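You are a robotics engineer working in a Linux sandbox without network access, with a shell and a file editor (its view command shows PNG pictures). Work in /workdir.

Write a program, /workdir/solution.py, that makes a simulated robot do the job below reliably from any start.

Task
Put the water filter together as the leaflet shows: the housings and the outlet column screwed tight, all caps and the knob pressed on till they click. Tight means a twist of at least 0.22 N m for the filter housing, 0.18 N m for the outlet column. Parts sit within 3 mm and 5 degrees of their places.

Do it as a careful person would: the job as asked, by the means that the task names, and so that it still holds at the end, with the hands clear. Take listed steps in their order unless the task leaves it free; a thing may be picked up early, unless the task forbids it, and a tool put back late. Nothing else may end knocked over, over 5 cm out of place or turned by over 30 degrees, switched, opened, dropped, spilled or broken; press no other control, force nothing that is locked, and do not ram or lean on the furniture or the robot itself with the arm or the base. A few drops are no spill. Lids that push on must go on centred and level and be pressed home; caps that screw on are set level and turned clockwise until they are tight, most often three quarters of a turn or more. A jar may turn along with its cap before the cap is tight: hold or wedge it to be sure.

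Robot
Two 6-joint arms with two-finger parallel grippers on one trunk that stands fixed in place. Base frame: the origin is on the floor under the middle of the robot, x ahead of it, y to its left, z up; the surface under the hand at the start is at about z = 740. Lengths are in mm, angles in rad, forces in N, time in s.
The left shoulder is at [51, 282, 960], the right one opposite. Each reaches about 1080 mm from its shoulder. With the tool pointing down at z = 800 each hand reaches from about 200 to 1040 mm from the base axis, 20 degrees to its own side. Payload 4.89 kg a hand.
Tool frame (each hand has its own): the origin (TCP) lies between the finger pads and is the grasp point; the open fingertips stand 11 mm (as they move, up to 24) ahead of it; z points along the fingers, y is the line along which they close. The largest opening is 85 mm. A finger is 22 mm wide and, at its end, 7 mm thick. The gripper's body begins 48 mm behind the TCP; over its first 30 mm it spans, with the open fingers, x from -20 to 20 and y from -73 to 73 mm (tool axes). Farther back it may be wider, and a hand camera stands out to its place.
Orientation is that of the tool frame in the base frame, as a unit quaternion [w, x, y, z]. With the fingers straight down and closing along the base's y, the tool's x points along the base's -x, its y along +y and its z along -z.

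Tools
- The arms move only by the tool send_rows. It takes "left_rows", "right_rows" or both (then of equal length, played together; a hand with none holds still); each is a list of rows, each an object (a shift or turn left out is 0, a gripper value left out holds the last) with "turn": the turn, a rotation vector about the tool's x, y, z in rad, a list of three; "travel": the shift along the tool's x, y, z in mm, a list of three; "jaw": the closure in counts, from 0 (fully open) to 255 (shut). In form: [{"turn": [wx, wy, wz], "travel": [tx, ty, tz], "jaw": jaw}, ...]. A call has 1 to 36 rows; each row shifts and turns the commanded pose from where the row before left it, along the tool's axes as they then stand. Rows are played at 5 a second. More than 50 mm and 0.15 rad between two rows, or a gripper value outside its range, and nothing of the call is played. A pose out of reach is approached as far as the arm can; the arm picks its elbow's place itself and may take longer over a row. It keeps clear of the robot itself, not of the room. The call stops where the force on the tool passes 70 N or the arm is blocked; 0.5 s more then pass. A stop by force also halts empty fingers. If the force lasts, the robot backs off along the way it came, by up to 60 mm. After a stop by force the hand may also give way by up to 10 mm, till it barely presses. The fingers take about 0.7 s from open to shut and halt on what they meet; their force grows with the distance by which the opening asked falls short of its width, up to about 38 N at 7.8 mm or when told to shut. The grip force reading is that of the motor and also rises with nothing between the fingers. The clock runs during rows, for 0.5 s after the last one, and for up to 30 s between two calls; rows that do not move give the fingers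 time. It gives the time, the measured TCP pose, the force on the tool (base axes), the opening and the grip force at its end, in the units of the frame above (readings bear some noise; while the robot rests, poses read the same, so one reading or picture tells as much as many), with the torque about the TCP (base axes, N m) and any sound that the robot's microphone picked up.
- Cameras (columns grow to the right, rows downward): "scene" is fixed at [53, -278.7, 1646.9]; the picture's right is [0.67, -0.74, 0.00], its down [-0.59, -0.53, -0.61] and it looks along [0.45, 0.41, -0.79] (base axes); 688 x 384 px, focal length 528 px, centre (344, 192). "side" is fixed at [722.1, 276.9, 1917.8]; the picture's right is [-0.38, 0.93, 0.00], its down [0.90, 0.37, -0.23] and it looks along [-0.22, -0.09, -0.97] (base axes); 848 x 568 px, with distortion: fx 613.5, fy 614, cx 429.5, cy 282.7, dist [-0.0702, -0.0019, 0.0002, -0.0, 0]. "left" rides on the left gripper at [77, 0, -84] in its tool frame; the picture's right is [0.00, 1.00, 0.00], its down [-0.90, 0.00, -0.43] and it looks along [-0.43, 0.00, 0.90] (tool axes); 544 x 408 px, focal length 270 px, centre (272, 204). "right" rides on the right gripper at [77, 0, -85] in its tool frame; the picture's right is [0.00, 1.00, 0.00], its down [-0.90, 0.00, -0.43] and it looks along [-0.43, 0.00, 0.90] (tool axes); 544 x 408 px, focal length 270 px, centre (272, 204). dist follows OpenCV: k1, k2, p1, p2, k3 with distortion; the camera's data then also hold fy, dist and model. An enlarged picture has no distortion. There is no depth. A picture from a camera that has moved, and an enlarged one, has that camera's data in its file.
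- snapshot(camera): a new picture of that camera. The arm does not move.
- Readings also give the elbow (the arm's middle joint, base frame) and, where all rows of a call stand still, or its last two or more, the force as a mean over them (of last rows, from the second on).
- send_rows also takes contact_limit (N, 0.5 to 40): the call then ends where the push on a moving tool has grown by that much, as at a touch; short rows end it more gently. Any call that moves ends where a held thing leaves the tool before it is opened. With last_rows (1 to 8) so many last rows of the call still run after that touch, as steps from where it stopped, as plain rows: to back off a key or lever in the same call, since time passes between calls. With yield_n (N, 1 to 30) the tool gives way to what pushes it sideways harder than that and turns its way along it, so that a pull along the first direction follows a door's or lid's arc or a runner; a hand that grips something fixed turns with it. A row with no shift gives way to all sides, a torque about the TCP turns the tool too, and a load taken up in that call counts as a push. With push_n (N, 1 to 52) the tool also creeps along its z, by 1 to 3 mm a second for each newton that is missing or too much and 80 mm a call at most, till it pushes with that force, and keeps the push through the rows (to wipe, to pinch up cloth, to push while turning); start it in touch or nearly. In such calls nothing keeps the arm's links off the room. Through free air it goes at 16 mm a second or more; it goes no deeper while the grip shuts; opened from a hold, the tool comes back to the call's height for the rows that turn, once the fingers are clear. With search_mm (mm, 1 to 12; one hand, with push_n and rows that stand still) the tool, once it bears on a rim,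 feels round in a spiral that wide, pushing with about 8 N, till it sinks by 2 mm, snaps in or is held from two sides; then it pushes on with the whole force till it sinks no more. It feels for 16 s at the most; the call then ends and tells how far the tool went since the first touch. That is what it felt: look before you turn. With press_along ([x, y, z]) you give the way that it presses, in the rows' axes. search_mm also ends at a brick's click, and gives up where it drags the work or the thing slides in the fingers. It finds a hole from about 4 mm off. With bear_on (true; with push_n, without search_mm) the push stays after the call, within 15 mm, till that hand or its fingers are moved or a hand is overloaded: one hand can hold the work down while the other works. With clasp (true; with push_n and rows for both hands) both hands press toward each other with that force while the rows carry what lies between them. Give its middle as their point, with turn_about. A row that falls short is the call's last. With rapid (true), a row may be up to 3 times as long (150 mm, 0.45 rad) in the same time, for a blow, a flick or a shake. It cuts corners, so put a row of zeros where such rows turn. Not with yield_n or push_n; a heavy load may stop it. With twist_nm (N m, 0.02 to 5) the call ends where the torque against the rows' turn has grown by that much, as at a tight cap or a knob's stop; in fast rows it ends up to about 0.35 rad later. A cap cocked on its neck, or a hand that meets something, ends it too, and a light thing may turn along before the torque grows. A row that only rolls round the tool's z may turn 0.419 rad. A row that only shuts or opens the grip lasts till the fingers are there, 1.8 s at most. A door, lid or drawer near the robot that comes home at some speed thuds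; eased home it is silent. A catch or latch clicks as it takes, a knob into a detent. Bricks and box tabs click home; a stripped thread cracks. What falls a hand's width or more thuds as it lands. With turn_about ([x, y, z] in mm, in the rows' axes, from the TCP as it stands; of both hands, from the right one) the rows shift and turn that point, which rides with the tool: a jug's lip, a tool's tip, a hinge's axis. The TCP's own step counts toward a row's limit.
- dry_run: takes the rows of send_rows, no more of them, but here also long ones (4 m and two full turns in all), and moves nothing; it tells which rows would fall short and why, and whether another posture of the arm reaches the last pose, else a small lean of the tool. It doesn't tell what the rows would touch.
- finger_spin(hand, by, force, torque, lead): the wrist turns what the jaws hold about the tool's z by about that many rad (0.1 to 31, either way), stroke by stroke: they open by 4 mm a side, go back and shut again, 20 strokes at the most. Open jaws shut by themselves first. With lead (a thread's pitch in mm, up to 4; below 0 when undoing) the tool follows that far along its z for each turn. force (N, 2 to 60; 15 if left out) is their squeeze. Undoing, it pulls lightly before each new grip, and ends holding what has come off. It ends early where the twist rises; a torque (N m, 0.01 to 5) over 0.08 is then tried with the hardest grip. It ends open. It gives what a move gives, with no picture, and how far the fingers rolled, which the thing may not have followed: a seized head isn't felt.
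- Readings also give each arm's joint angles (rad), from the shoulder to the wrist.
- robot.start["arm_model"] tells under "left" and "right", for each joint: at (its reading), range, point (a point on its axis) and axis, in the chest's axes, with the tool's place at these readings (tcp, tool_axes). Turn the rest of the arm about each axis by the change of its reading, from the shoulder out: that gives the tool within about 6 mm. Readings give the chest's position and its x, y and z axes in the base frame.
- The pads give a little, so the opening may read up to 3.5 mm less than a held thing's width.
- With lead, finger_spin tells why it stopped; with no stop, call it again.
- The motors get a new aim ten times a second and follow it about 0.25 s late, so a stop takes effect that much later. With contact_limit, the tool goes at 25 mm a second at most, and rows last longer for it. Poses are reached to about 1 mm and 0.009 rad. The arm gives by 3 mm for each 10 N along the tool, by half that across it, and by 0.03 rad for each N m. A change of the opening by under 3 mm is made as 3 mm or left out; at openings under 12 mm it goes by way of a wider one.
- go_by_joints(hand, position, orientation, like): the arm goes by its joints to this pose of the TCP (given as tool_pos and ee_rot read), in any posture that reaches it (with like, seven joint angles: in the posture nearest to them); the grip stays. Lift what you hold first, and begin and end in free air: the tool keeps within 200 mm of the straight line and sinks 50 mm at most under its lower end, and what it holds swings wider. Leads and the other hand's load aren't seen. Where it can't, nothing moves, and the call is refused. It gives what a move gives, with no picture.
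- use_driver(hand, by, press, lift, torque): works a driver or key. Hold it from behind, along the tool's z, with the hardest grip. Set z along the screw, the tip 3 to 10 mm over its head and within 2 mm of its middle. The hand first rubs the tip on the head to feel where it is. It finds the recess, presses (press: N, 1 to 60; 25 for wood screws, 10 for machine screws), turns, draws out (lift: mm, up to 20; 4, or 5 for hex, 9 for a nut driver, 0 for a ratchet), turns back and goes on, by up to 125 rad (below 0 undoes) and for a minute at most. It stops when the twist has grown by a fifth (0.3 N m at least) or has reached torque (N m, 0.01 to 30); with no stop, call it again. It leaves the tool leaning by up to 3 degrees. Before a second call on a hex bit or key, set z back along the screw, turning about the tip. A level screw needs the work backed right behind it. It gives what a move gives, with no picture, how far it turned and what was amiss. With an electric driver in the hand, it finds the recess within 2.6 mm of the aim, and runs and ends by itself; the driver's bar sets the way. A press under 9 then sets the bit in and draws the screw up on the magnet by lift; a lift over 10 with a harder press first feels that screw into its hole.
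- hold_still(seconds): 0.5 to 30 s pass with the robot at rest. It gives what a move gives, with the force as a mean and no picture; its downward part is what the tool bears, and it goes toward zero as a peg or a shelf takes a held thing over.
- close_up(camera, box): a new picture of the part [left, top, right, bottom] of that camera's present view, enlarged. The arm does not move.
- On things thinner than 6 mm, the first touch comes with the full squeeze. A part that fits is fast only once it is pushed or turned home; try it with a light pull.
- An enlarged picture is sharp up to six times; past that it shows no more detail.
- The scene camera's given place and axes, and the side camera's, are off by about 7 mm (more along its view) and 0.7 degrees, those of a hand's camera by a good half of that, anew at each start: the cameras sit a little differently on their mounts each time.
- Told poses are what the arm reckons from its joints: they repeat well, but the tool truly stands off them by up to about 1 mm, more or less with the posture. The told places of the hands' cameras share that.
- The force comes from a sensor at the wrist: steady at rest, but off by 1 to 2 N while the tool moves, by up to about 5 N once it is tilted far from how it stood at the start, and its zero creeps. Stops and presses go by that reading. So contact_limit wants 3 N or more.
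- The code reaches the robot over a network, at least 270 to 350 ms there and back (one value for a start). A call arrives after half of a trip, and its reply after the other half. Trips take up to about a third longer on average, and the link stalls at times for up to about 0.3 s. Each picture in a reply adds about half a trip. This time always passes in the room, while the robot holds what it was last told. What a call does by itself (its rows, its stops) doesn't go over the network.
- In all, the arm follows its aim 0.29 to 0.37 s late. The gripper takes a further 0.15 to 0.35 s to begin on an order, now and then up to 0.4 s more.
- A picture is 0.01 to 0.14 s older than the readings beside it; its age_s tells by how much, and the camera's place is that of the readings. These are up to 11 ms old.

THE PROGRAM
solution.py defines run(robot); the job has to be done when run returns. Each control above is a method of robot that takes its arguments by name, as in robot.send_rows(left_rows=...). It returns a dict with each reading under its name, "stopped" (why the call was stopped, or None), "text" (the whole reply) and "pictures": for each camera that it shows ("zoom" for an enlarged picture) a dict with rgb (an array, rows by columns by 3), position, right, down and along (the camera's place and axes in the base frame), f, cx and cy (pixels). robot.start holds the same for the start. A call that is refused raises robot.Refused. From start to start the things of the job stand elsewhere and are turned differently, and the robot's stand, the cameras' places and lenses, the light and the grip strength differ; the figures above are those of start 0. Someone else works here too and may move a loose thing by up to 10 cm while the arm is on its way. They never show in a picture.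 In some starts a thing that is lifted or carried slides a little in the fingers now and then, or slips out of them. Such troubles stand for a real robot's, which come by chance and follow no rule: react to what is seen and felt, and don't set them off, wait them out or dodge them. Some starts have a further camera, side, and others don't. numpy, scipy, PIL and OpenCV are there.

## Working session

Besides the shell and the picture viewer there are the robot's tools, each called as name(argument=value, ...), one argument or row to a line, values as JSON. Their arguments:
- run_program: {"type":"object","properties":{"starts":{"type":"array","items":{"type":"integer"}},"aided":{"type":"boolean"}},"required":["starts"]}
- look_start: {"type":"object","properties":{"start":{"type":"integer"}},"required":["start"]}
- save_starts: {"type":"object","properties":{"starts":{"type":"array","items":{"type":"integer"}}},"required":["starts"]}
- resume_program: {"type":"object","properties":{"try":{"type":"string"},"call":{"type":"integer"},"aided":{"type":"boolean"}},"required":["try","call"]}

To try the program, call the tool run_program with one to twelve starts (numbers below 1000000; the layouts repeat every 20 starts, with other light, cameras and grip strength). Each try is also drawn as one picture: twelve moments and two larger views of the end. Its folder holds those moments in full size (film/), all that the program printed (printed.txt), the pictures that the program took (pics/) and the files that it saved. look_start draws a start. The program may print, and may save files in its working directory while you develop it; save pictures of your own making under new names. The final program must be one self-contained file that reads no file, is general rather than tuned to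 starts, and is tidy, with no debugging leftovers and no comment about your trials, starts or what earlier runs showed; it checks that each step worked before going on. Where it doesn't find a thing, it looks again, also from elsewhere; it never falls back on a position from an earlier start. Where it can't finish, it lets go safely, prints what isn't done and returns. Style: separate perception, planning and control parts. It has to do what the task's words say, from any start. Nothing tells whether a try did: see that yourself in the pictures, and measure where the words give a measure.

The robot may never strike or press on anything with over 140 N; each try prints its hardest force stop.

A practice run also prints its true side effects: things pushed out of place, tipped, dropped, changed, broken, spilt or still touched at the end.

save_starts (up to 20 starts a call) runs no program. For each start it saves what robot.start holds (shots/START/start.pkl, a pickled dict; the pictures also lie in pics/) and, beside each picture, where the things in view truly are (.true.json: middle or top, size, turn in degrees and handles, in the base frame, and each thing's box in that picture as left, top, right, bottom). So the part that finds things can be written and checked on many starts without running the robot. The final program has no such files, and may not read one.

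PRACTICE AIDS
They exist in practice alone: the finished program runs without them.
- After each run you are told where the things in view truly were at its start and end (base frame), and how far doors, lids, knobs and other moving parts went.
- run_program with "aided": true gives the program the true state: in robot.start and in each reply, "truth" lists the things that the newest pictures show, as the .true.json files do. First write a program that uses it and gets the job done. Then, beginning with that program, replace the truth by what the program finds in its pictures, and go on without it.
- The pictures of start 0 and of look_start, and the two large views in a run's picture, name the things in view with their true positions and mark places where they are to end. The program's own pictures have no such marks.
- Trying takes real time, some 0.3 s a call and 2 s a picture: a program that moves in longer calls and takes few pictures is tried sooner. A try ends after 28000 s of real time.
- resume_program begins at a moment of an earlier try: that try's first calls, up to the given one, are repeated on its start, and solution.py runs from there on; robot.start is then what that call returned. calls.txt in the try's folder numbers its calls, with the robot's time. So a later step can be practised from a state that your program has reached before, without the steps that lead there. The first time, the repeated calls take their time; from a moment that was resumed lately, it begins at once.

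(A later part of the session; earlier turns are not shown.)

View /workdir/pics/m.png

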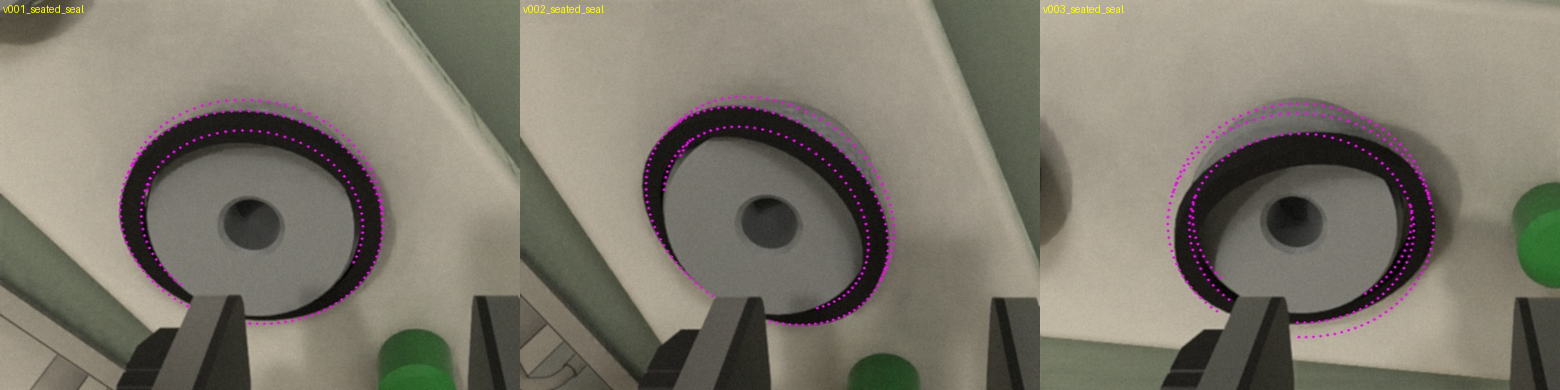

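```bash
cd /workdir && cat src/12_kit.py src/28_scene.py src/30_arm.py src/40_control.py; sed -n 1,40p runs/029_start32/log.txt
```

```text
def chamfered(radius, foot, top, chamfer, bore=0.0, rims=(), at=(0.0, 0.0, 0.0)):
    outline = ((radius, foot), (radius, top - chamfer), (radius - chamfer, top))
    return Round(outline, bore, outline + tuple(rims), Pose(np.array(at, float)))


def ring(radius, bore, height):
    outline = ((radius, 0.0), (radius, height))
    return Round(outline, bore, outline + ((bore, 0.0), (bore, height)))


SPOUT_ARM, SPOUT_CREST = 10.0, np.array([60.0, 0.0, 34.0])


def spout_model():
    path = [(16, 0, 10), (22, 0, 11.5), (57.5, 0, 33.5), (67, 0, 34.5), (81, 0, 30), (87, 0, 19), (88, 0, 12)]
    arm = [rod(a, b, SPOUT_ARM / 2, sides=math.dist(a, b) > 12) for a, b in zip(path, path[1:])]
    return [ring(16.0, 7.5, 20.0)] + arm + [rod((88, 0, 12), (88, 0, 0), 6.0, sides=False)]


@dataclass(frozen=True)
class Patch:
    """A stretch of a part that shows in one colour."""
    colour: str
    radius: float
    low: float
    high: float
    bore: float = 0.0

    @property
    def stands_out(self):
        return self.colour != "mirror"

    @property
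    def hue(self):
        return "blue" if self.colour in ("bluish", "clear") else self.colour

    @property
    def core(self):
        """Points well inside it."""
        radius, length = (self.radius + self.bore) / 2, self.high - self.low
        heights = np.linspace(self.low + 2.5, self.high - 2.5, 1 + int(length / 14))
        return np.concatenate([circle(radius, height, 4 + int(radius / 2)) for height in heights])


@dataclass(eq=False)
class Kind:
    """A kind of part, upright with its foot at the origin.

    width is what the fingers close on, aside how far from the axis they do so, and tips how far over
    the foot they end. A soft part is held with a slight squash. rest is the height of the foot in the
    kit, holder the reach and height of what it stands in there. socket is the radius of a cap's hole.
    """
    name: str
    count: int
    model: list
    patches: tuple
    width: float
    tips: float
    aside: float = 0.0
    squash: float = 0.0
    rest: float = 0.0
    holder: tuple = ()
    socket: float = 0.0

    @property
    def radius(self):
        return self.model[0].radius

    @property
    def height(self):
        return max(piece.span[1] for piece in self.model if not piece.at.p.any())

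    @property
    def mark(self):
        """The middle of its first patch."""
        return UP * (self.patches[0].low + self.patches[0].high) / 2

    @property
    def is_ring(self):
        return self.height < self.radius / 2

    def showing(self, lean):
        """The patches that show from above at that lean: of a clear part that stands, only the clear one."""
        return tuple(patch for patch in self.patches if patch.colour == "clear" and lean < 0.3) or self.patches


def cap(name, count, colour, radius, height, chamfer, socket):
    return Kind(name, count, [chamfered(radius, 0.0, height, chamfer)], (Patch(colour, radius, 0.0, height),),
                2 * radius, 4.0, socket=socket)


def cartridge(name, colour):
    body = chamfered(20.0, 0.0, 72.0, 1.0, 6.6, ((8.0, 72.0), (6.6, 70.6)))
    return Kind(name, 1, [body], (Patch(colour, 20.0, 0.0, 72.0),), 40.0, 46.0)


INLET_CAP = cap("inlet cap", 1, "green", 10.0, 18.0, 2.0, 5.5)
RETAINER = cap("retainer cap", 3, "blue", 14.5, 16.5, 1.5, 6.5)
KNOB = cap("knob", 1, "black", 15.0, 20.0, 3.0, 7.5)
CARTRIDGES = (cartridge("sediment cartridge", "white"), cartridge("carbon cartridge", "black"),
              cartridge("resin cartridge", "yellow"))
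SEAL = Kind("seal", 3, [ring(28.6, 24.2, 5.0)], (Patch("black", 28.6, 0.0, 5.0, 24.2),),
            6.4, 1.1, aside=26.2, rest=16.0, holder=(68.0, 8.0))
WASHER = Kind("outlet washer", 1, [ring(14.0, 6.4, 5.0)], (Patch("red", 14.0, 0.0, 5.0, 6.4),),
              28.0, -1.0, squash=2.3, rest=16.0, holder=(68.0, 8.0))
RISER = Kind("riser pipe", 3, [chamfered(6.0, 0.0, 100.0, 1.0, 3.9, ((3.9, 100.0), (6.0, 90.0), (6.0, 97.0)))],
             (Patch("bluish", 6.0, 90.0, 97.0), Patch("white", 6.0, 25.0, 89.0)),
             12.0, 74.0, rest=8.0, holder=(40.0, 32.0))
HOUSING = Kind("housing", 3, [ring(28.4, 24.7, 18.0), Round(((27.5, 18.0), (27.5, 111.0), (24.5, 114.0)),
                                                            rims=((26.8, 113.0),), clear=True)],
               (Patch("blue", 28.6, 0.0, 18.0), Patch("clear", 27.5, 20.0, 111.0)), 57.0, 88.0)
COLUMN = Kind("outlet column", 1, [chamfered(13.0, 0.0, 115.0, 0.6), chamfered(6.9, 115.0, 146.0, 1.0)],
              (Patch("yellow", 6.9, 115.0, 146.0), Patch("mirror", 13.0, 0.0, 105.0)), 26.5, 93.0)
SPOUT = Kind("spout", 1, spout_model(), (Patch("chrome", 16.0, 0.0, 20.0, 7.5),), 32.0, 3.0)
KINDS = (HOUSING, *CARTRIDGES, SEAL, WASHER, COLUMN, RISER, RETAINER, INLET_CAP, KNOB, SPOUT)

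# The base's own frame: the origin is on the table under its middle, x runs from IN to OUT.
DECK, BOSS_TOP = 32.0, 49.0
INLET_X, BOSS_X, OUTLET_X = -160.0, (-100.0, -14.0, 72.0), 146.0
SLAB = block((-180, 180), (-50, 50), (0, DECK))
BOSSES = [chamfered(23.9, DECK, BOSS_TOP, 1.2, 6.15, ((7.35, BOSS_TOP), (6.15, 47.8)), (x, 0, 0)) for x in BOSS_X]
STUDS = [chamfered(4.9, DECK, 44.0, 1.0, at=(INLET_X, 0, 0)), chamfered(5.8, DECK, 49.0, 1.1, at=(OUTLET_X, 0, 0))]
BASE_MODEL = BOSSES + STUDS


@dataclass(eq=False)
class Part:
    """A part at its last known pose; score tells how much it looked like its kind."""
    kind: Kind
    pose: Pose
    score: float = 1.0

    @property
    def pieces(self):
        return placed(self.kind.model, self.pose)

    @property
    def middle(self):
        return self.pose.to_world(UP * self.kind.height / 2)

    @property
    def mark(self):
        return self.pose.to_world(self.kind.mark)

    @property
    def upended(self):
        return replace(self, pose=self.pose @ Pose(UP * self.kind.height, DOWN))

    @property
    def level(self):
        """The height of its lowest point over the table."""
        lean = self.pose.lean
        return (self.middle[2] - TABLE_Z - abs(math.cos(lean)) * self.kind.height / 2
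                - math.sin(lean) * self.kind.radius)


def upright(point, height=0.0, yaw=0.0):
    return Pose(at_height(point, TABLE_Z + height), turn(UP * yaw))


def resting(kind, point, lean, yaw=0.0, level=0.0):
    """The pose of a part with its middle over the point and its top leaning toward yaw."""
    rotation = turn(UP * yaw) @ turn((0.0, lean, 0.0))
    rise = abs(math.cos(lean)) * kind.height / 2 + abs(math.sin(lean)) * kind.radius
    return Pose(at_height(point, TABLE_Z + level + rise) - rotation[:, 2] * kind.height / 2, rotation)


@dataclass(eq=False)
class Step:
    """One step of the leaflet: which part goes where along the base, and how it is fixed.

    The heights are those of the part's foot over the table: where it meets the guide that takes it,
    how far it sinks while it is held and lightly pushed, and where it ends. lead and torque belong
    to threads.
    """
    kind: Kind
    x: float
    guide: Round
    entry: float
    rest: float
    seat: float
    fixing: str
    lead: float = 0.0
    torque: float = 0.0

    @property
    def is_pierced(self):
        """Whether the guide stands out of the seated part's top."""
        return self.entry > self.seat + self.kind.height


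def leaflet_steps():
    inlet, outlet = STUDS
    risers = [chamfered(6.0, 122.0, 134.0, 1.0, 3.9, ((3.9, 134.0), (6.0, 131.0)), (x, 0, 0)) for x in BOSS_X]
    pin = chamfered(6.9, 172.5, 183.0, 1.0, at=(OUTLET_X, 0, 0))
    steps = [Step(INLET_CAP, INLET_X, inlet, 44.0, 36.0, DECK, "snap")]
    steps += [Step(SEAL, x, boss, BOSS_TOP, 47.5, DECK, "drop") for x, boss in zip(BOSS_X, BOSSES)]
    steps += [Step(RISER, x, boss, BOSS_TOP, 34.0, 34.0, "slide") for x, boss in zip(BOSS_X, BOSSES)]
    steps += [Step(kind, x, riser, 134.0, BOSS_TOP, BOSS_TOP, "slide") for kind, x, riser in zip(CARTRIDGES, BOSS_X, risers)]
    steps += [Step(RETAINER, x, riser, 134.0, 126.0, 121.4, "snap") for x, riser in zip(BOSS_X, risers)]
    steps += [Step(HOUSING, x, boss, BOSS_TOP, 43.4, 37.0, "screw", 2.3, 0.36) for x, boss in zip(BOSS_X, BOSSES)]
    return steps + [Step(WASHER, OUTLET_X, outlet, 49.0, 43.0, DECK, "drop"),
                    Step(COLUMN, OUTLET_X, outlet, 49.0, 45.0, 37.0, "screw", 1.45, 0.30),
                    Step(SPOUT, OUTLET_X, pin, 183.0, 152.0, 152.0, "slide"),
                    Step(KNOB, OUTLET_X, pin, 183.0, 176.0, 172.3, "snap")]


def seat_pose(base, step, height):
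    """Where the step's part stands at that height; its x points to the base's labelled side."""
    return base @ Pose(np.array([step.x, 0.0, height]), turn(-UP * math.pi / 2))


class Scene:
    """What is known of the workplace. The poses of the fitted parts are in the base's frame."""
    ROBOT_STAND = [block((-200, 165), (-510, 510), (0, 799))] + [
        rod((60, side * 420, 799), (60, side * 420, 1030), 76.0) for side in (-1, 1)]

    def __init__(self, table, leaflets, base, heights):
        self.table, self.base = table, base
        depth, length, _ = table.half
        walls = [block((depth, depth + 200), (-2000, 2000), (0, 1500)),
                 block((-2000, 2000), (length, length + 200), (0, 1500))]
        self.leaflets, self.left_wall = leaflets, table.at.p[1] + length
        self.walls = placed(walls, table.at)
        self.relief, self.rail = Relief(heights), []
        self.loose, self.fitted = [], []

    def add_kit(self, parts, heights):
        """Takes in the parts found; what covers the table round those in holders is the low holder."""
        self.loose = list(parts)
        for part in parts:
            if part.kind.holder:
                reach, height = part.kind.holder
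                near = np.linalg.norm((GRID - part.pose.p)[..., :2], axis=2) < reach
                heights = np.where(near, np.minimum(heights, height), heights)
        self.relief = Relief(heights)
        rings = np.array([part.pose.p for part in parts if part.kind.is_ring])
        if len(rings) > 2:
            middle = rings.mean(0)
            frame = upright(middle, 0.0, yaw_of(np.linalg.svd(rings - middle)[2][0]))
            along = frame.to_local(rings)[:, 0]
            self.rail = placed([block((along.min() - 35, along.max() + 35), (-7, 7), (0, SEAL.rest))], frame)

    def loose_of(self, kind):
        return [part for part in self.loose if part.kind is kind]

    def loose_for(self, step):
        """The loose parts that may serve for this step: one that lies on its guide must be the one."""
        parts, guide = self.loose_of(step.kind), seat_pose(self.base, step, step.seat).p
        return [part for part in parts if flat_distance(part.middle, guide) < step.kind.radius + step.guide.radius] or parts

    def lacks(self, kind):
        """Whether a part of this kind is neither fitted nor known to lie anywhere."""
        return sum(part.kind is kind for part in self.loose + self.fitted) < kind.count

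    def lies_seated(self, step):
        """The loose ring that has dropped to this step's seat by itself, or None."""
        seat = seat_pose(self.base, step, step.seat)
        return next((part for part in self.loose_of(step.kind) if step.fixing == "drop" and part.pose.lean < 0.07
                     and np.linalg.norm(part.pose.p - seat.p) < 2.5), None)

    def is_on_table(self, point):
        return (np.abs(self.table.at.to_local(point))[:2] < self.table.half[:2]).all()

    def assembly(self, x=None):
        """The pieces on the base in its own frame; with x, those at that place only."""
        pieces = BASE_MODEL + [piece for part in self.fitted for piece in part.pieces]
        return [piece for piece in pieces if x is None or flat_distance(piece.at.p, (x, 0)) < 1]

    def obstacles(self, without=None):
        """The solids that the hand keeps clear of on all sides."""
        parts = [part for part in self.loose if part is not without]
        parts += [replace(part, pose=self.base @ part.pose) for part in self.fitted]
        return self.walls + self.leaflets + placed(STUDS, self.base) + [piece for part in parts for piece in part.pieces]

    def things(self, without=None):
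        return self.obstacles(without) + placed(BOSSES, self.base)

    def floors(self):
        return [self.table] + self.rail + placed([SLAB], self.base)

    def ground(self):
        """The solids that fingertips may come close to from above."""
        return self.floors() + [self.relief] + placed(BOSSES, self.base)

    def lookalikes(self, kind):
        """The known things that show in the colours of such a part; the leaflets' print begins over their foot."""
        hues = {patch.hue for patch in kind.patches}
        parts = self.loose + [replace(part, pose=self.base @ part.pose) for part in self.fitted]
        parts = [part for part in parts if kind is SPOUT or any(patch.hue in hues for patch in part.kind.patches)]
        fixed = BASE_MODEL if kind is SPOUT else STUDS if "yellow" in hues else []
        prints = [replace(sheet, at=sheet.at @ Pose(UP * 15)) for sheet in self.leaflets]
        return prints + placed(fixed, self.base) + [piece for part in parts for piece in part.pieces]

    @contextlib.contextmanager
    def supposing(self, gone, instead):
        """For a while, the scene without some of its loose parts and with others instead."""
        loose, self.loose = self.loose, [part for part in self.loose if part not in gone] + instead
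        try:
            yield
        finally:
            self.loose = loose


# ======================================================================================
# Planning: the arm's postures, grasps and paths
# ======================================================================================

LINK_RADII = np.array([42.0, 42.0, 44.0, 44.0, 62.0, 64.0, 60.0])


def distance_to_line(points, start, end):
    along = end - start
    share = np.clip(dot(points - start, along) / dot(along, along), 0, 1)
    return np.linalg.norm(points - start - share[..., None] * along, axis=-1)


def angle_about(a, b, axis):
    return np.arctan2(dot(np.cross(a, b), axis), dot(a, b) - dot(a, axis) * dot(b, axis))


class Kinematics:
    """Closed-form joint angles and link places of one arm, in the posture that it starts in."""

    def __init__(self, model, chest):
        used = [i for i, (low, high) in enumerate(model["range"]) if high > low]
        self.at = np.array(model["at"])[used]
        self.range = np.array(model["range"])[used]
        self.points = chest.to_world(np.array(model["point"])[used])
        self.axes = unit(np.array(model["axis"])[used] @ chest.R.T)
        self.tool = Pose(chest.to_world(model["tcp"]), chest.R @ np.array(model["tool_axes"]).T)
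        root, shoulder, elbow, wrist, second, last = self.points
        normal = self.axes[1]
        centre = last + self.axes[5] * ((second - last) @ self.axes[5])
        self.setback = (self.tool.p - centre) @ self.tool.axis
        self.sideways = [(p - root) @ normal for p in (shoulder, elbow, wrist, centre)]
        self.wrist_length = (wrist - centre) @ self.axes[4]
        self.limbs = [v - normal * (v @ normal) for v in (elbow - shoulder, wrist - elbow)]
        self.flip = np.sign(np.cross(normal, self.axes[5]) @ self.axes[4])
        self.spin_sign = np.sign(self.axes[5] @ self.tool.axis)

    def solve(self, positions, rotations):
        """Joint angles (n, 6), whether each pose is in easy reach, and the ends of the links (n, 7, 2, 3)."""
        root, normal0 = self.points[0], self.axes[1]
        tool_x, tool_z = rotations[:, :, 0], rotations[:, :, 2]
        centre = positions - self.setback * tool_z
        offset = centre - root
        away = np.hypot(offset[:, 0], offset[:, 1])
        bearing = np.arctan2(offset[:, 1], offset[:, 0]) - np.arcsin(np.clip(self.sideways[3] / away, -1, 1))
        ahead = np.stack([np.cos(bearing), np.sin(bearing), 0 * bearing], 1)
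        normal = np.cross(UP, ahead)
        last_axis = self.spin_sign * tool_z
        crossed = np.cross(normal, last_axis)
        wrist_axis = self.flip * unit(crossed + 1e-9)
        wrist = centre + self.wrist_length * wrist_axis + (self.sideways[2] - self.sideways[3]) * normal
        upper, fore = (np.linalg.norm(limb) for limb in self.limbs)
        out, rise = dot(wrist - root, ahead), (wrist - root)[:, 2]
        span = np.hypot(out, rise)
        slope = np.arctan2(rise, out) + np.arccos(np.clip((upper**2 + span**2 - fore**2) / (2 * upper * span), -1, 1))
        upper_limb = upper * (np.cos(slope)[:, None] * ahead + np.sin(slope)[:, None] * UP)
        fore_limb = out[:, None] * ahead + rise[:, None] * UP - upper_limb
        pitches = [angle_about(UP, new, normal) - angle_about(UP, old, normal0) for new, old in
                   ((upper_limb, self.limbs[0]), (fore_limb, self.limbs[1]), (wrist_axis, self.axes[4]))]
        changes = np.stack([
            angle_about(normal0, normal, self.axes[0]), pitches[0], pitches[1] - pitches[0],
            (pitches[2] - pitches[1]) * np.sign(self.axes[3] @ normal0),
            angle_about(normal, last_axis, wrist_axis) - angle_about(normal0, self.axes[5], self.axes[4]),
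            angle_about(wrist_axis, tool_x, last_axis) - angle_about(self.axes[4], self.tool.R[:, 0], self.axes[5])], 1)
        middle = self.range.mean(1)
        joints = middle + wrap(self.at + changes - middle)
        easy = ((joints > self.range[:, 0] + 0.08) & (joints < self.range[:, 1] - 0.08)).all(1)
        easy &= (span < 0.985 * (upper + fore)) & (away > 190) & (np.linalg.norm(crossed, axis=1) > 0.4)
        elbow = root + upper_limb + self.sideways[1] * normal
        inward = np.sign(self.sideways[3]) * normal
        shoulder = root + self.sideways[0] * normal
        links = ((positions - 150 * tool_z, centre - 25 * tool_z),
                 (centre, centre + 1.45 * self.wrist_length * wrist_axis),
                 (centre + self.wrist_length * wrist_axis, wrist - 32 * inward),
                 (wrist, elbow),
                 (elbow - 30 * inward, elbow + 160 * inward),
                 (shoulder - 140 * inward, shoulder + 20 * inward),
                 (shoulder, shoulder + upper_limb))
        return joints, easy, np.moveaxis(np.array(links), 2, 0)

    def solids(self, pose, margin):
        """The arm and its hand at a tool pose, thickened by the margin."""
        links = self.solve(pose.p[None], pose.R[None])[2][0]
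        rods = [rod(a - radius * unit(b - a), b + radius * unit(b - a), radius + margin)
                for (a, b), radius in zip(links, LINK_RADII)]
        return rods + [rod(pose.to_world(UP * 25), pose.to_world(-UP * 150), 95 + margin)]


# ======================================================================================
# Control: one arm
# ======================================================================================

MOST_ROWS = 36
STILL = {"travel": [0.0, 0.0, 0.0]}


class Setback(Exception):
    """Something went otherwise than planned; the step can be tried again."""


class Slip(Setback):
    """The held part has left the fingers."""


class Arm:
    """Moves one hand. aim is the pose last commanded, pose the one measured.

    load is (kind, hold), the hold being the part's pose in the tool's frame; grasp is the hold as it was taken.
    """

    def __init__(self, robot, hand):
        self.robot, self.hand = robot, hand
        self.correction, self.load, self.grasp, self.heard = Pose(np.zeros(3)), None, None, ""
        self.note(robot.start)
        self.aim, self.asked_opening = self.pose, self.opening

    def note(self, reply):
        w, x, y, z = reply[f"{self.hand}_ee_rot"]
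        self.pose = Pose(np.array(reply[f"{self.hand}_tool_pos"], float), Rotation.from_quat([x, y, z, w]).as_matrix())
        self.opening, self.grip = reply[f"{self.hand}_opening"], reply[f"{self.hand}_grasp_force"]
        self.stopped = reply["stopped"]
        self.heard += str(reply.get("heard") or "")

    def jaw(self, opening):
        self.asked_opening = opening
        return round(255 * (1 - min(opening, FULL_OPENING) / FULL_OPENING))

    def play(self, rows, **options):
        for first in range(0, len(rows), MOST_ROWS):
            self.note(self.robot.send_rows(**{f"{self.hand}_rows": rows[first:first + MOST_ROWS]}, **options))
            if self.load and "left the tool" in (self.stopped or ""):
                kind, self.load, self.aim = self.load[0], None, self.pose
                raise Slip(f"the {kind.name} has slipped out")
            if self.stopped:
                break

    def follow(self, legs, opening=None, **options):
        """Goes along lists of poses, pausing between them; tells whether it got to the end."""
        rows = []
        for leg in legs:
            if np.linalg.norm(leg[-1].p - self.aim.p) < 0.02 and np.allclose(leg[-1].R, self.aim.R, atol=2e-4):
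                continue
            rows += [STILL] * bool(rows)
            for pose in leg:
                change, self.aim = self.aim.inverse() @ pose, pose
                rows.append({"travel": change.p.tolist(), "turn": turn_of(change.R).tolist()})
        if opening is not None and opening != self.asked_opening:
            rows = [dict((rows or [STILL])[0], jaw=self.jaw(opening))] + rows[1:]
        if not rows:
            return True
        self.play(rows, **options)
        error = self.aim.inverse() @ self.pose
        apart, twisted = np.linalg.norm(error.p), np.linalg.norm(turn_of(error.R))
        if self.stopped or apart > 2.5 or twisted > 0.03:
            self.aim = self.pose
        return not self.stopped and apart < 22 and twisted < 0.1

    def move(self, goal, pace=30.0):
        if not self.follow([sweep(self.aim, goal, step=pace)]):
            raise Setback(f"the {self.hand} arm was held up: {self.stopped or 'it fell short'}")

    def rise(self, by, pace=20.0):
        self.move(self.aim.shifted(UP * by), pace)

    def lower(self, by, limit=7.0, pace=3.0):
        """Goes down gently until something is touched; tells whether that happened."""
        return not self.follow([sweep(self.aim, self.aim.shifted(-UP * by), step=pace)], contact_limit=limit)

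    def settle(self, goal, within, point=np.zeros(3), within_height=1.5):
        """Corrects the aim until a point of the tool's frame stands over where it does at the goal."""
        for _ in range(5):
            error, twist = goal.to_world(point) - self.pose.to_world(point), turn_of(goal.R @ self.pose.R.T)
            if math.hypot(*error[:2]) < within and abs(error[2]) < within_height and np.linalg.norm(twist) < 0.015:
                break
            gain = 0.7 if np.linalg.norm(error) < 1.5 else 1.0
            rotation = turn(0.8 * twist * (np.linalg.norm(twist) >= 0.012)) @ self.aim.R
            self.move(Pose(self.aim.to_world(point) + gain * error - rotation @ point, rotation))

    def push(self, force, seconds, **options):
        """Pushes straight down with that force."""
        self.play([STILL] * round(5 * seconds), push_n=force, press_along=(-self.aim.R[2]).tolist(), **options)
        self.aim = self.pose

    def set_opening(self, opening):
        self.play([{"jaw": self.jaw(opening)}])

    def spin(self, by, lead, torque):
        """Screws in what the fingers are round; tells whether the twist rose to the torque."""
        self.note(self.robot.finger_spin(hand=self.hand, by=by, force=25, torque=torque, lead=lead))
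        self.aim, self.asked_opening = self.pose, self.opening
        return "twist" in (self.stopped or "")

    def look(self, point=None, size=None):
        """A view from the hand's camera: the whole of it, or enlarged to size mm round a point."""
        if point is None:
            picture = self.robot.snapshot(camera=self.hand)["pictures"][self.hand]
        else:
            q = (self.pose @ CAMERA @ self.correction).to_local(point)
            half = PICTURE_SIZE / 2 * np.clip(LENS_F * size / q[2] / PICTURE_SIZE[1], 0.17, 1.0)
            middle = np.clip(PICTURE_SIZE / 2 + LENS_F * q[:2] / q[2], half, PICTURE_SIZE - half)
            box = np.r_[middle - half, middle + half].tolist()
            picture = self.robot.close_up(camera=self.hand, box=box)["pictures"]["zoom"]
        in_view = placed(hand_model(self.opening + 1)[:7], self.pose)
        if point is None and self.load:
            in_view += self.carried.pieces
        return View(picture, self.hand, self.correction, in_view)

    @property
    def latched(self):
        """Whether the part last taken has been heard to snap on, and not to pop off since."""
        return self.heard.rfind("snap") > self.heard.rfind("pop")

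    @property
    def carried(self):
        kind, hold = self.load
        return Part(kind, self.pose @ hold)
c32 t48 calibrated [6, 3, 1, 1, 1, 1] [-7.16 -8.38 -3.42] [-0.38  1.37 -0.5 ] [593.4  280.79 740.  ] -95.61
c48 t77 calibrated [6, 3, 1, 1, 1, 1] [4.82 4.02 4.57] [-0.43  0.09 -0.16] [595.82 279.62 740.  ] -96.24
c48 t77    find housing [426, 492, 769]/90:0.52 [442, 664, 768]/90:0.49 [575, 559, 769]/90:0.38
c48 t77    find sediment cartridge [327, 389, 776]/0:0.72 [712, 11, 776]/0:0.09
c48 t77    find carbon cartridge [327, 580, 776]/0:0.62 [527, -55, 776]/0:0.04
c48 t77    find resin cartridge [323, 469, 776]/0:0.87 [412, -324, 776]/0:0.24
c48 t77    find seal [403, 163, 759]/0:0.46 [404, 250, 758]/0:0.36 [404, 338, 759]/0:0.27 [438, 210, 759]/0:0.01
c48 t77    find outlet washer [404, 96, 759]/0:0.58 [490, -257, 758]/0:0.26
c48 t77    find outlet column [622, -16, 814]/0:0.61 [390, -291, 813]/0:0.15
c48 t77    find riser pipe [503, -67, 798]/0:0.25 [467, -94, 798]/0:0.24 [540, -40, 798]/0:0.24 [399, -254, 798]/0:0.00
c48 t77    find retainer cap [662, -153, 749]/0:0.69 [351, -16, 749]/0:0.62 [563, 35, 749]/0:0.58 [574, -253, 748]/0:0.20
c48 t77    find inlet cap [757, -34, 750]/0:0.62 [494, -328, 749]/0:0.22
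c48 t77    find knob [660, -73, 751]/0:0.34 [550, -31, 750]/0:0.13
c48 t77    find spout [431, -188, 750]/0:0.36 [488, -85, 750]/0:0.20
c48 t77 ==== STEP 0 inlet cap real 107 cpu 17 rss 432
c48 t77 inlet cap -160.0 left  [757. -34. 769.] -60/-0 40.0 -> [613. 439. 800.] 45/-0 cost 1.4 real 107
c48 t77 PRINT Trying again: the left arm did not get there: the way is barred.
c48 t77 inlet cap -160.0 left  [755. -36. 768.] 45/-11 40.0 -> [611. 438. 799.] 30/-11 cost 1.7 real 110
c50 t98    sight v001 [753.86 -40.14 740.73] d [-3.17 -6.02  0.15] dyaw -0.0 sup 0.79 scale 1.006
c50 t98    take False 39.9 0.0
c50 t98 inlet cap -160.0 left  [754. -40. 769.] 75/-0 40.0 -> [613. 439. 800.] 45/-0 cost 0.8 real 124
c52 t102    sight v002 [753.79 -40.33 740.85] d [-0.07 -0.19  0.11] dyaw -0.0 sup 0.85 scale 1.005
c56 t110    take True 19.9 28.8
c58 t116    held  v003 d [-0.37 -0.77 -0.6 ] turn [ 0.08 -0.19  0.  ] sup 0.68 scale 1.002
c59 t116    guide v004 d [-0.4   0.33  0.32] alone [0. 0. 0.] sup 0.77 scale 1.007
c65 t126    insert True foot 34.2 rest 36.0
c66 t130       send_rows {'push_n': 36.0} {'heard': 'snap'} [612.1, 439.1, 797.0] F [-7.3, 0.8, 35.9] open 19.6
c70 t139       send_rows {'contact_limit': 5.0} {'stopped': 'touch'} [613.1, 438.7, 815.1] F [0.7, 0.1, 0.5] open 0.0
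c71 t140    press 1.0 0.0 snap
c71 t140 ==== STEP 1 seal real 186 cpu 21 rss 432
c71 t140 seal -100.0 left  [410. 188. 782.] -15/0 20.4 -> [606. 406. 797.] 0/0 cost 0.4 real 186
c73 t143    sight v005 [402.58 161.45 756.84] d [-0.68 -1.33  0.01] dyaw 0.0 sup 0.94 scale 1.000
c76 t149       send_rows {'contact_limit': 5.0} {'stopped': 'touch'} [409.2, 186.6, 780.6] F [0.1, 0.2, -0.1] open 19.9
c79 t154    take True 6.3 28.2
c81 t156    held  v006 d [ 1.54 -0.42 -0.05] turn [ 1.09 -2.66  5.12] sup 0.81 scale 0.999
c82 t156    guide v007 d [ 0.34 -0.33  0.07] alone [0. 0. 0.] sup 0.52 scale 1.002
c90 t168       send_rows {'contact_limit': 7.0} {'stopped': 'touch'} [602.2, 405.1, 815.0] F [0.0, 0.1, 1.5] open 6.3
c90 t168    insert True foot 49.1 rest 47.5
c94 t173    seated v008 d [ 0.03 -0.25  9.5 ] turn [ -15.86  -14.44 -172.5 ] sup 0.63 scale 1.000
c96 t178       send_rows {'contact_limit': 5.0} {'stopped': 'touch'} [580.8, 353.3, 818.7] F [0.4, 0.0, 0.2] open 0.0
```

```bash
cd /workdir && cat src/26_measure.py src/25_stray.py; cat dev/seal_stat.py; grep -h -A6 "seated" runs/02[89]_start*/log.txt | grep -E "seated|press " | awk '{print}' | grep -B1 -A1 "press.*14.0" | head -70
```

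```text
# --------------------------------------------------------------------------------------
# Perception: close measurements
# --------------------------------------------------------------------------------------

def calibrate(stations, base):
    """A hand camera's true pose on its mount, relative to the told one, from views of the bosses.

    stations are lists of views taken with the TCP at one place; base is roughly known.
    """
    sightings = []
    for station, views in enumerate(stations):
        for view, boss in itertools.product(views, BOSSES):
            if view.contains(view.project(base.to_world(boss.at.p + UP * BOSS_TOP)), 20):
                fit = fit_solid([view], [boss], [base], (10, 10, 5, 0, 0, 0), 12, size_sigma=0)
                points, tangents = view.outline(placed([boss], fit.pose))
                if fit.support > 0.45:
                    sightings.append((view, station, fit.pose.to_local(points), view.match_edges(points, tangents, 1.5)))

    def unpack(x):
        return Pose(x[:3], turn(x[3:6])), Pose(base.p + [x[6], x[7], 0], turn(UP * x[8]) @ base.R), x[9:].reshape(-1, 3)

    def residuals(x):
        correction, pose, offsets = unpack(x)
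        terms = [x[:3] / 5, x[3:6] / 0.008, x[6:9] / (20, 20, 0.1), x[9:] / 0.25]
        for view, station, points, (edges, normals, weight) in sightings:
            error = dot(view.project(pose.to_world(points) + offsets[station], view.told @ correction) - edges, normals)
            terms.append(error / np.sqrt(1 + np.abs(error)) * np.sqrt(weight * 30 / len(error)) / 0.4)
        return np.concatenate(terms)

    return unpack(least_squares(residuals, np.zeros(9 + 3 * len(stations))).x)[:2]


def likelier(expected, other, lead):
    """The expected fit, unless the other has more support by that lead."""
    return other if other.support > expected.support + lead else expected


def fit_held(view, tool, kind, hold):
    """Where a held part lies in the tool's frame; it is taken to have stayed unless it has clearly slid."""
    model = placed(kind.model, hold)
    if kind.squash:
        model = [replace(piece, squash=1 - kind.squash / kind.width) for piece in model]
    droop = 0.08 if kind.aside else 0.006
    twist = 0.1 if kind is SPOUT else 0.04 if kind.aside else 0.0
    size_sigma = 0.03 if kind.squash else 0.005
    stayed = fit_solid([view], model, [tool], (0.4, 0.4, 0.5, droop, 0.015, twist), 3.0, (), tool.R, size_sigma)
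    guesses = [tool @ Pose(np.zeros(3), turn((0.0, tilt, 0.0))) for tilt in (0.0, -0.1, 0.1, -0.22, 0.22, -0.36, 0.36)]
    slid = fit_solid([view], model, guesses, (2.5, 0.6, 5.0, droop, 0.1, twist), 10.0, (), tool.R, size_sigma)
    fit = likelier(stayed, slid, 0.0 if np.linalg.norm(stayed.pose.p - tool.p) > 2.0 else 0.06)
    return replace(fit, pose=tool.inverse() @ fit.pose @ hold)


def fit_seated(view, kind, seat, others):
    """Where a part lies that has been let go on its guide; a ring may hang cocked."""
    twist, lean = 0.15 * (kind is SPOUT), 0.1 if kind.is_ring else 0.01
    home = fit_solid([view], kind.model, [seat], (0.5, 0.5, 0.7, 0.01, 0.01, twist), 2.0, others)
    guesses = [seat.shifted(UP * rise) for rise in (4.0, 8.0, 12.0, 16.0)]
    if kind.is_ring:
        guesses += [Pose(seat.p + UP * rise, turn(tilt * heading(yaw)))
                    for rise, tilt in ((8.0, 0.3), (13.0, 0.15)) for yaw in np.arange(8) * math.pi / 4]
    return likelier(home, fit_solid([view], kind.model, guesses, (1, 1, 4, lean, lean, twist), 2.0, others), 0.06)


def shows_socket(view, part):
    """Whether a cap that is taken for upright has its hole on top."""
    radius, top = part.kind.socket, part.kind.height
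    rim = Round(((radius, top - 0.1), (radius, top)), rims=((radius, top),), sides=False)
    return fit_solid([view], [rim], [part.pose], (0.5, 0.5, 0.3, 0, 0, 0), 1.0, size_sigma=0.02).support > 0.3


def fit_guide(view, base, stack, guide, others):
    """The base's pose as the stack at one place shows it, and as the guide on top alone does."""
    whole = fit_solid([view], stack, [base], (6, 6, 0.4, 0, 0, 0), 12.0, others)
    if any(guide is piece for piece in BASE_MODEL):
        return whole, whole.pose
    wider = placed([piece for piece in stack if piece.radius > guide.radius + 1], whole.pose)
    alone = fit_solid([view], [guide], [whole.pose], (1, 1, 0.3, 0, 0, 0), 1.2, others + wider)
    return whole, alone.pose if alone.support > LEAST_SUPPORT else whole.pose


# --------------------------------------------------------------------------------------
# Perception: a part that has fallen or been moved
# --------------------------------------------------------------------------------------

POSE_COUNT = 6144


def cylinder_outlines(view, feet, axes, radius, length):
    """For many poses of a cylinder, points round its outline in the view and the outward directions there."""
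    sight = unit(feet + axes * length / 2 - view.pose.p)
    side = unit(np.cross(axes, sight) + 1e-9)
    ahead, rim = np.cross(sight, side), np.cross(axes, side)
    rim *= np.sign(dot(rim, ahead))[:, None]
    stretches = np.linspace(0, length, 2 + int(length / 14))
    arcs = np.linspace(0, math.pi, 3 + int(radius / 5))[1:-1]
    angles = np.r_[0 * stretches, 0 * stretches + math.pi, arcs, -arcs][:, None]
    heights = np.r_[stretches, stretches, 0 * arcs + length, 0 * arcs][:, None]
    across = np.cos(angles) * side[:, None]
    points = feet[:, None] + heights * axes[:, None] + radius * (across + np.sin(angles) * rim[:, None])
    return points, across + np.sin(angles) * ahead[:, None]


def resemblance(kind, feet, rotations, view, masks, blur):
    """How well a view's colours and edges, blurred by so many mm, bear out each of many poses of a part."""
    axes, pixel, colours, edges = rotations[:, :, 2], view.pixel_size(feet.mean(0)), [], []
    for patch in kind.patches:
        mask = cv2.GaussianBlur(masks[patch.colour], (0, 0), blur / pixel)
        core = feet[:, None] + patch.core @ rotations.transpose(0, 2, 1)
        points, outward = cylinder_outlines(view, feet + axes * patch.low, axes, patch.radius, patch.high - patch.low)
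        uv = view.project(points)
        normals = unit(view.project(points + outward) - uv)
        inside, around = (sample(mask, where, cv2.BORDER_CONSTANT).mean(1)
                          for where in (view.project(core), uv + normals * (2 + blur) / pixel))
        colours.append(inside - 0.5 * patch.stands_out * around)
        strength = view.edge_strength(uv, normals, max(FINE_BLUR, round(0.7 * blur / pixel, 1)))
        edges.append(strength / (strength + 8))
    return jointly(colours) * (0.15 + np.concatenate(edges, 1).mean(1))


class Search(Survey):
    """Views in which a part of one kind is looked for, however it has come to rest."""

    def __init__(self, views, tone, kind, scene):
        super().__init__(views, tone)
        self.kind, self.known, self.floors = kind, scene.things(), scene.floors()
        self.ignore(scene.lookalikes(kind))

    def spots(self, expected):
        """The points at which the views agree on a blob of the mark's colour and size."""
        patch = self.kind.patches[0]
        size = math.hypot(patch.radius, (patch.high - patch.low) / 2)
        heights = np.arange(4.0, BOSS_TOP + patch.high + 80 * bool(self.kind.socket), 7.0)
        planes = (self.layers(patch.colour, height) for height in heights)
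        scores = np.stack([contrast(np.float32(values.sum(0) / (seen.sum(0) + 1)), annulus(0, size),
                                    annulus(size + 4, size + 14)) for values, seen in planes], -1)
        return [GRID[i] + UP * heights[scores[i].argmax()] for i in peaks(scores.max(-1) * expected, size + 20, 0.02, 8)]

    def rough_poses(self, spot, views):
        """Distinct poses with the mark near the spot: many are varied at random, and the worse half dropped in turn."""
        kind, random = self.kind, np.random.default_rng(0)
        masks = [{patch.colour: np.float32(self.masks[i][patch.colour] * self.clear[i]) for patch in kind.patches}
                 for i in map(self.views.index, views)]
        spine = np.concatenate([piece.at.to_world(np.outer(piece.span, UP)) for piece in kind.model])
        rotations = Rotation.from_quat(random.normal(size=(POSE_COUNT // 4, 4))).as_matrix()
        marks = np.tile(spot, (len(rotations), 1))
        for blur in (4.0, 4.0, 3.0, 2.0, 1.5, 1.0, 1.0):
            count = POSE_COUNT // len(marks)
            stride = blur * random.uniform(size=(POSE_COUNT, 1)) * (np.arange(POSE_COUNT) % count > 0)[:, None]
            marks = np.repeat(marks, count, 0) + 2.0 * stride * random.normal(size=(POSE_COUNT, 3))
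            rotations = turn(0.04 * stride * random.normal(size=(POSE_COUNT, 3))) @ np.repeat(rotations, count, 0)
            feet = marks - rotations @ kind.mark
            sunk = -distance_to(self.floors, feet[:, None] + spine @ rotations.transpose(0, 2, 1), 1.0).min(1)
            scores = sum(resemblance(kind, feet, rotations, *seen, blur) for seen in zip(views, masks)) * ramp(sunk, 6, 0)
            best = np.arange(0, POSE_COUNT, count) + scores.reshape(-1, count).argmax(1)
            best = best[np.argsort(-scores[best])[:len(best) // 2]]
            marks, rotations = marks[best], rotations[best]
        poses, told_by = [], [0, 2] if kind is SPOUT else [2]
        for mark, rotation in zip(marks, rotations):
            if all((np.abs((rotation * pose.R).sum(0))[told_by] < 0.97).any() for pose in poses):
                poses.append(Pose(mark - rotation @ kind.mark, rotation))
        return poses[:3] + [Pose(marks[0] - kind.mark)] * bool(kind.socket)

    def judged(self, pose, views):
        """The part that the views show near a pose; one that nothing known bears counts for less."""
        fit = fit_part(Part(self.kind, pose), views, 2.5, self.known, freely=True)
        part = Part(self.kind, fit.pose)
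        borne = distance_to(self.floors + self.known, skin(part.pieces), 20.0).min() < 12
        looks = likeness(part, self.views, self.masks, self.clear)
        return replace(part, score=math.sqrt(looks) * fit.support * (1.0 if borne else 0.5))

    def best_at(self, spot, poses=()):
        """The likeliest part with its mark near the spot, or at one of the given poses."""
        views = self.nearest_views(spot, 4)
        parts = [self.judged(pose, views) for pose in (self.rough_poses(spot, views) + list(poses) if views else ())]
        return max(parts, key=lambda part: part.score, default=Part(self.kind, Pose(spot - self.kind.mark), 0.0))

    def made_out(self, guess):
        """The part that close views show near a guess. A cap looks much alike from all sides, so each is tried."""
        best = self.best_at(guess.mark, [guess.pose, upright(guess.middle)])
        if self.kind.socket:
            levels = (0.0, best.middle[2] - TABLE_Z - self.kind.radius)
            poses = [resting(self.kind, best.middle, math.pi / 2, yaw, level) for yaw in YAWS for level in levels]
            best = max([self.judged(pose, self.views) for pose in poses] + [best], key=lambda part: part.score)
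        return max(best, self.judged(best.pose, self.views), key=lambda part: part.score)

    def guesses(self, expected):
        """The parts that the views may show, the likeliest first."""
        parts = [self.best_at(spot) for spot in self.spots(expected)]
        parts += [self.judged(part.pose, self.nearest_views(part.middle, 4) or self.views)
                  for lying in {False, self.kind is HOUSING} for part in self.find(self.kind, expected, self.known, lying)[:2]]
        return apart([replace(part, score=part.score * value_at(expected, part.middle)) for part in parts])


def at_rest(part):
    """The part with an end up that may be its top, and lying or standing level where it nearly does."""
    kind, pose = part.kind, part.pose
    if len(kind.patches) == 1 and kind is not SPOUT and pose.axis[2] < 0:
        pose = part.upended.pose
    lean, yaw = pose.lean, yaw_of(pose.axis)
    nearest = math.pi / 2 * round(2 * lean / math.pi)
    if abs(lean - nearest) > min(0.14, 3.0 / max(kind.height, 2 * kind.radius)) or kind is SPOUT and nearest:
        return replace(part, pose=pose)
    level = part.middle[2] - Part(kind, resting(kind, part.middle, nearest)).middle[2]
    level = next((floor for floor in (0.0, kind.rest, DECK, BOSS_TOP) if abs(level - floor) < 3.0), level)
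    return replace(part, pose=resting(kind, part.middle, nearest, yaw_of(pose.R[:, 0]) if kind is SPOUT else yaw, level))
import re,glob,sys
for d in sorted(sum((glob.glob(f'runs/{r}_start*') for r in sys.argv[1:]),[])):
    try: L=open(d+'/log.txt').read().split('\n'); A=open(d+'/all.txt').read().split('\n')
    except Exception: continue
    calls={int(re.match(r'c(\d+)',a).group(1)):a for a in A if a.startswith('c')}
    cur=False; out=[]
    for l in L:
        m=re.match(r'c(\d+) t\d+ (.*)',l)
        if not m: continue
        c,t=int(m.group(1)),m.group(2)
        if t.startswith('===='): cur='seal' in t; out.append('|') if cur else None; continue
        if re.match(r'[a-z][a-z ]+ -?\d+\.\d (left|right)',t): cur=t.startswith('seal')
        if not cur: continue
        t=t.strip()
        if t.startswith('take True'):
            a=calls.get(c-2,''); z=re.search(r' at \[[^\]]*, ([\d.]+)\]',a); out.append('T%s'%(z.group(1) if z else '?'))
        elif 'missed the seal' in t:
            a=calls.get(c-3,''); z=re.search(r' at \[[^\]]*, ([\d.]+)\]',a); out.append('M%s'%(z.group(1)[1:] if z else '?'))
        elif t.startswith('held'): out.append('h'+re.search(r'd \[([^\]]*)\]',t).group(1).split()[2])
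        elif t.startswith('seated'): out.append('s%s/%s'%(re.search(r'd \[([^\]]*)\]',t).group(1).split()[2],re.search(r'sup ([\d.]+)',t).group(1)[1:]))
        elif t.startswith('press'): out.append('P'+t.split()[1])
        elif 'left the tool' in t: out.append('LEFT')
        elif 'DROPPED' in t: out.append('DROP')
        elif t.startswith('insert False'): out.append('iF')
    print(d[5:].replace('start',''),' '.join(out)[:330])
c95 t168    seated v007 d [-1.    0.58  9.26] turn [ -19.21    1.92 -176.43] sup 0.87 scale 1.002
c101 t180    press -0.1 14.0 
c119 t206    seated v011 d [-0.66  1.1   0.6 ] turn [ 0.09 -0.45 -0.  ] sup 0.77 scale 1.011
--
c472 t1154    seated v075 d [ 0.54 -0.51 13.02] turn [ -12.75  -14.29 -174.56] sup 0.72 scale 1.000
c478 t1166    press -0.2 14.0 
c521 t1360    seated v082 d [0.68 0.38 0.83] turn [-0.45 -1.9  -0.64] sup 0.85 scale 1.002
--
c121 t215    seated v011 d [-0.15  0.42  9.12] turn [ 22.89  -3.2  171.17] sup 0.83 scale 1.001
c127 t228    press 0.0 14.0 
c151 t263    seated v015 d [-0.24 -0.26  0.09] turn [-0.44  0.21 -0.  ] sup 0.75 scale 1.001
--
c153 t292    seated v017 d [-0.26  0.1  10.67] turn [ 1.29 13.7  -0.44] sup 0.93 scale 1.001
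c160 t305    press -0.6 14.0 
c162 t307    seated v018 d [0.02 0.21 0.08] turn [-0.28 -0.26 -0.  ] sup 0.73 scale 1.001
--
c94 t173    seated v008 d [ 0.03 -0.25  9.5 ] turn [ -15.86  -14.44 -172.5 ] sup 0.63 scale 1.000
c100 t185    press -4.3 14.0 
c139 t255    seated v015 d [-0.53  0.1   3.94] turn [   8.35  -23.95 -172.95] sup 0.75 scale 1.000
c147 t271    press 5.9 14.0 
c149 t272    seated v016 d [-0.23  1.83 10.66] turn [  30.44  -25.63 -169.88] sup 0.71 scale 1.004
c160 t292    press 5.9 14.0 
c162 t294    seated v017 d [-0.08  1.58 10.51] turn [  30.06  -25.79 -169.88] sup 0.73 scale 1.003
c169 t308    press 5.5 14.0 
c171 t310    seated v018 d [-0.33  1.05  9.27] turn [  34.11  -19.11 -170.74] sup 0.75 scale 1.002
c195 t349    seated v022 d [-0.74 -0.04  6.4 ] turn [  19.92  -15.41 -172.46] sup 0.62 scale 1.001
c201 t363    press 10.5 14.0 
c203 t365    seated v023 d [-1.16 -0.91  9.1 ] turn [  12.63   27.59 -170.06] sup 0.67 scale 1.003
c212 t382    press 10.7 14.0 
c214 t384    seated v024 d [-0.81 -1.04  9.58] turn [   7.09   30.3  -170.51] sup 0.69 scale 1.003
c220 t396    press 10.9 14.0 
c222 t398    seated v025 d [-0.84 -1.26  9.53] turn [   7.23   29.96 -170.54] sup 0.67 scale 1.003
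```

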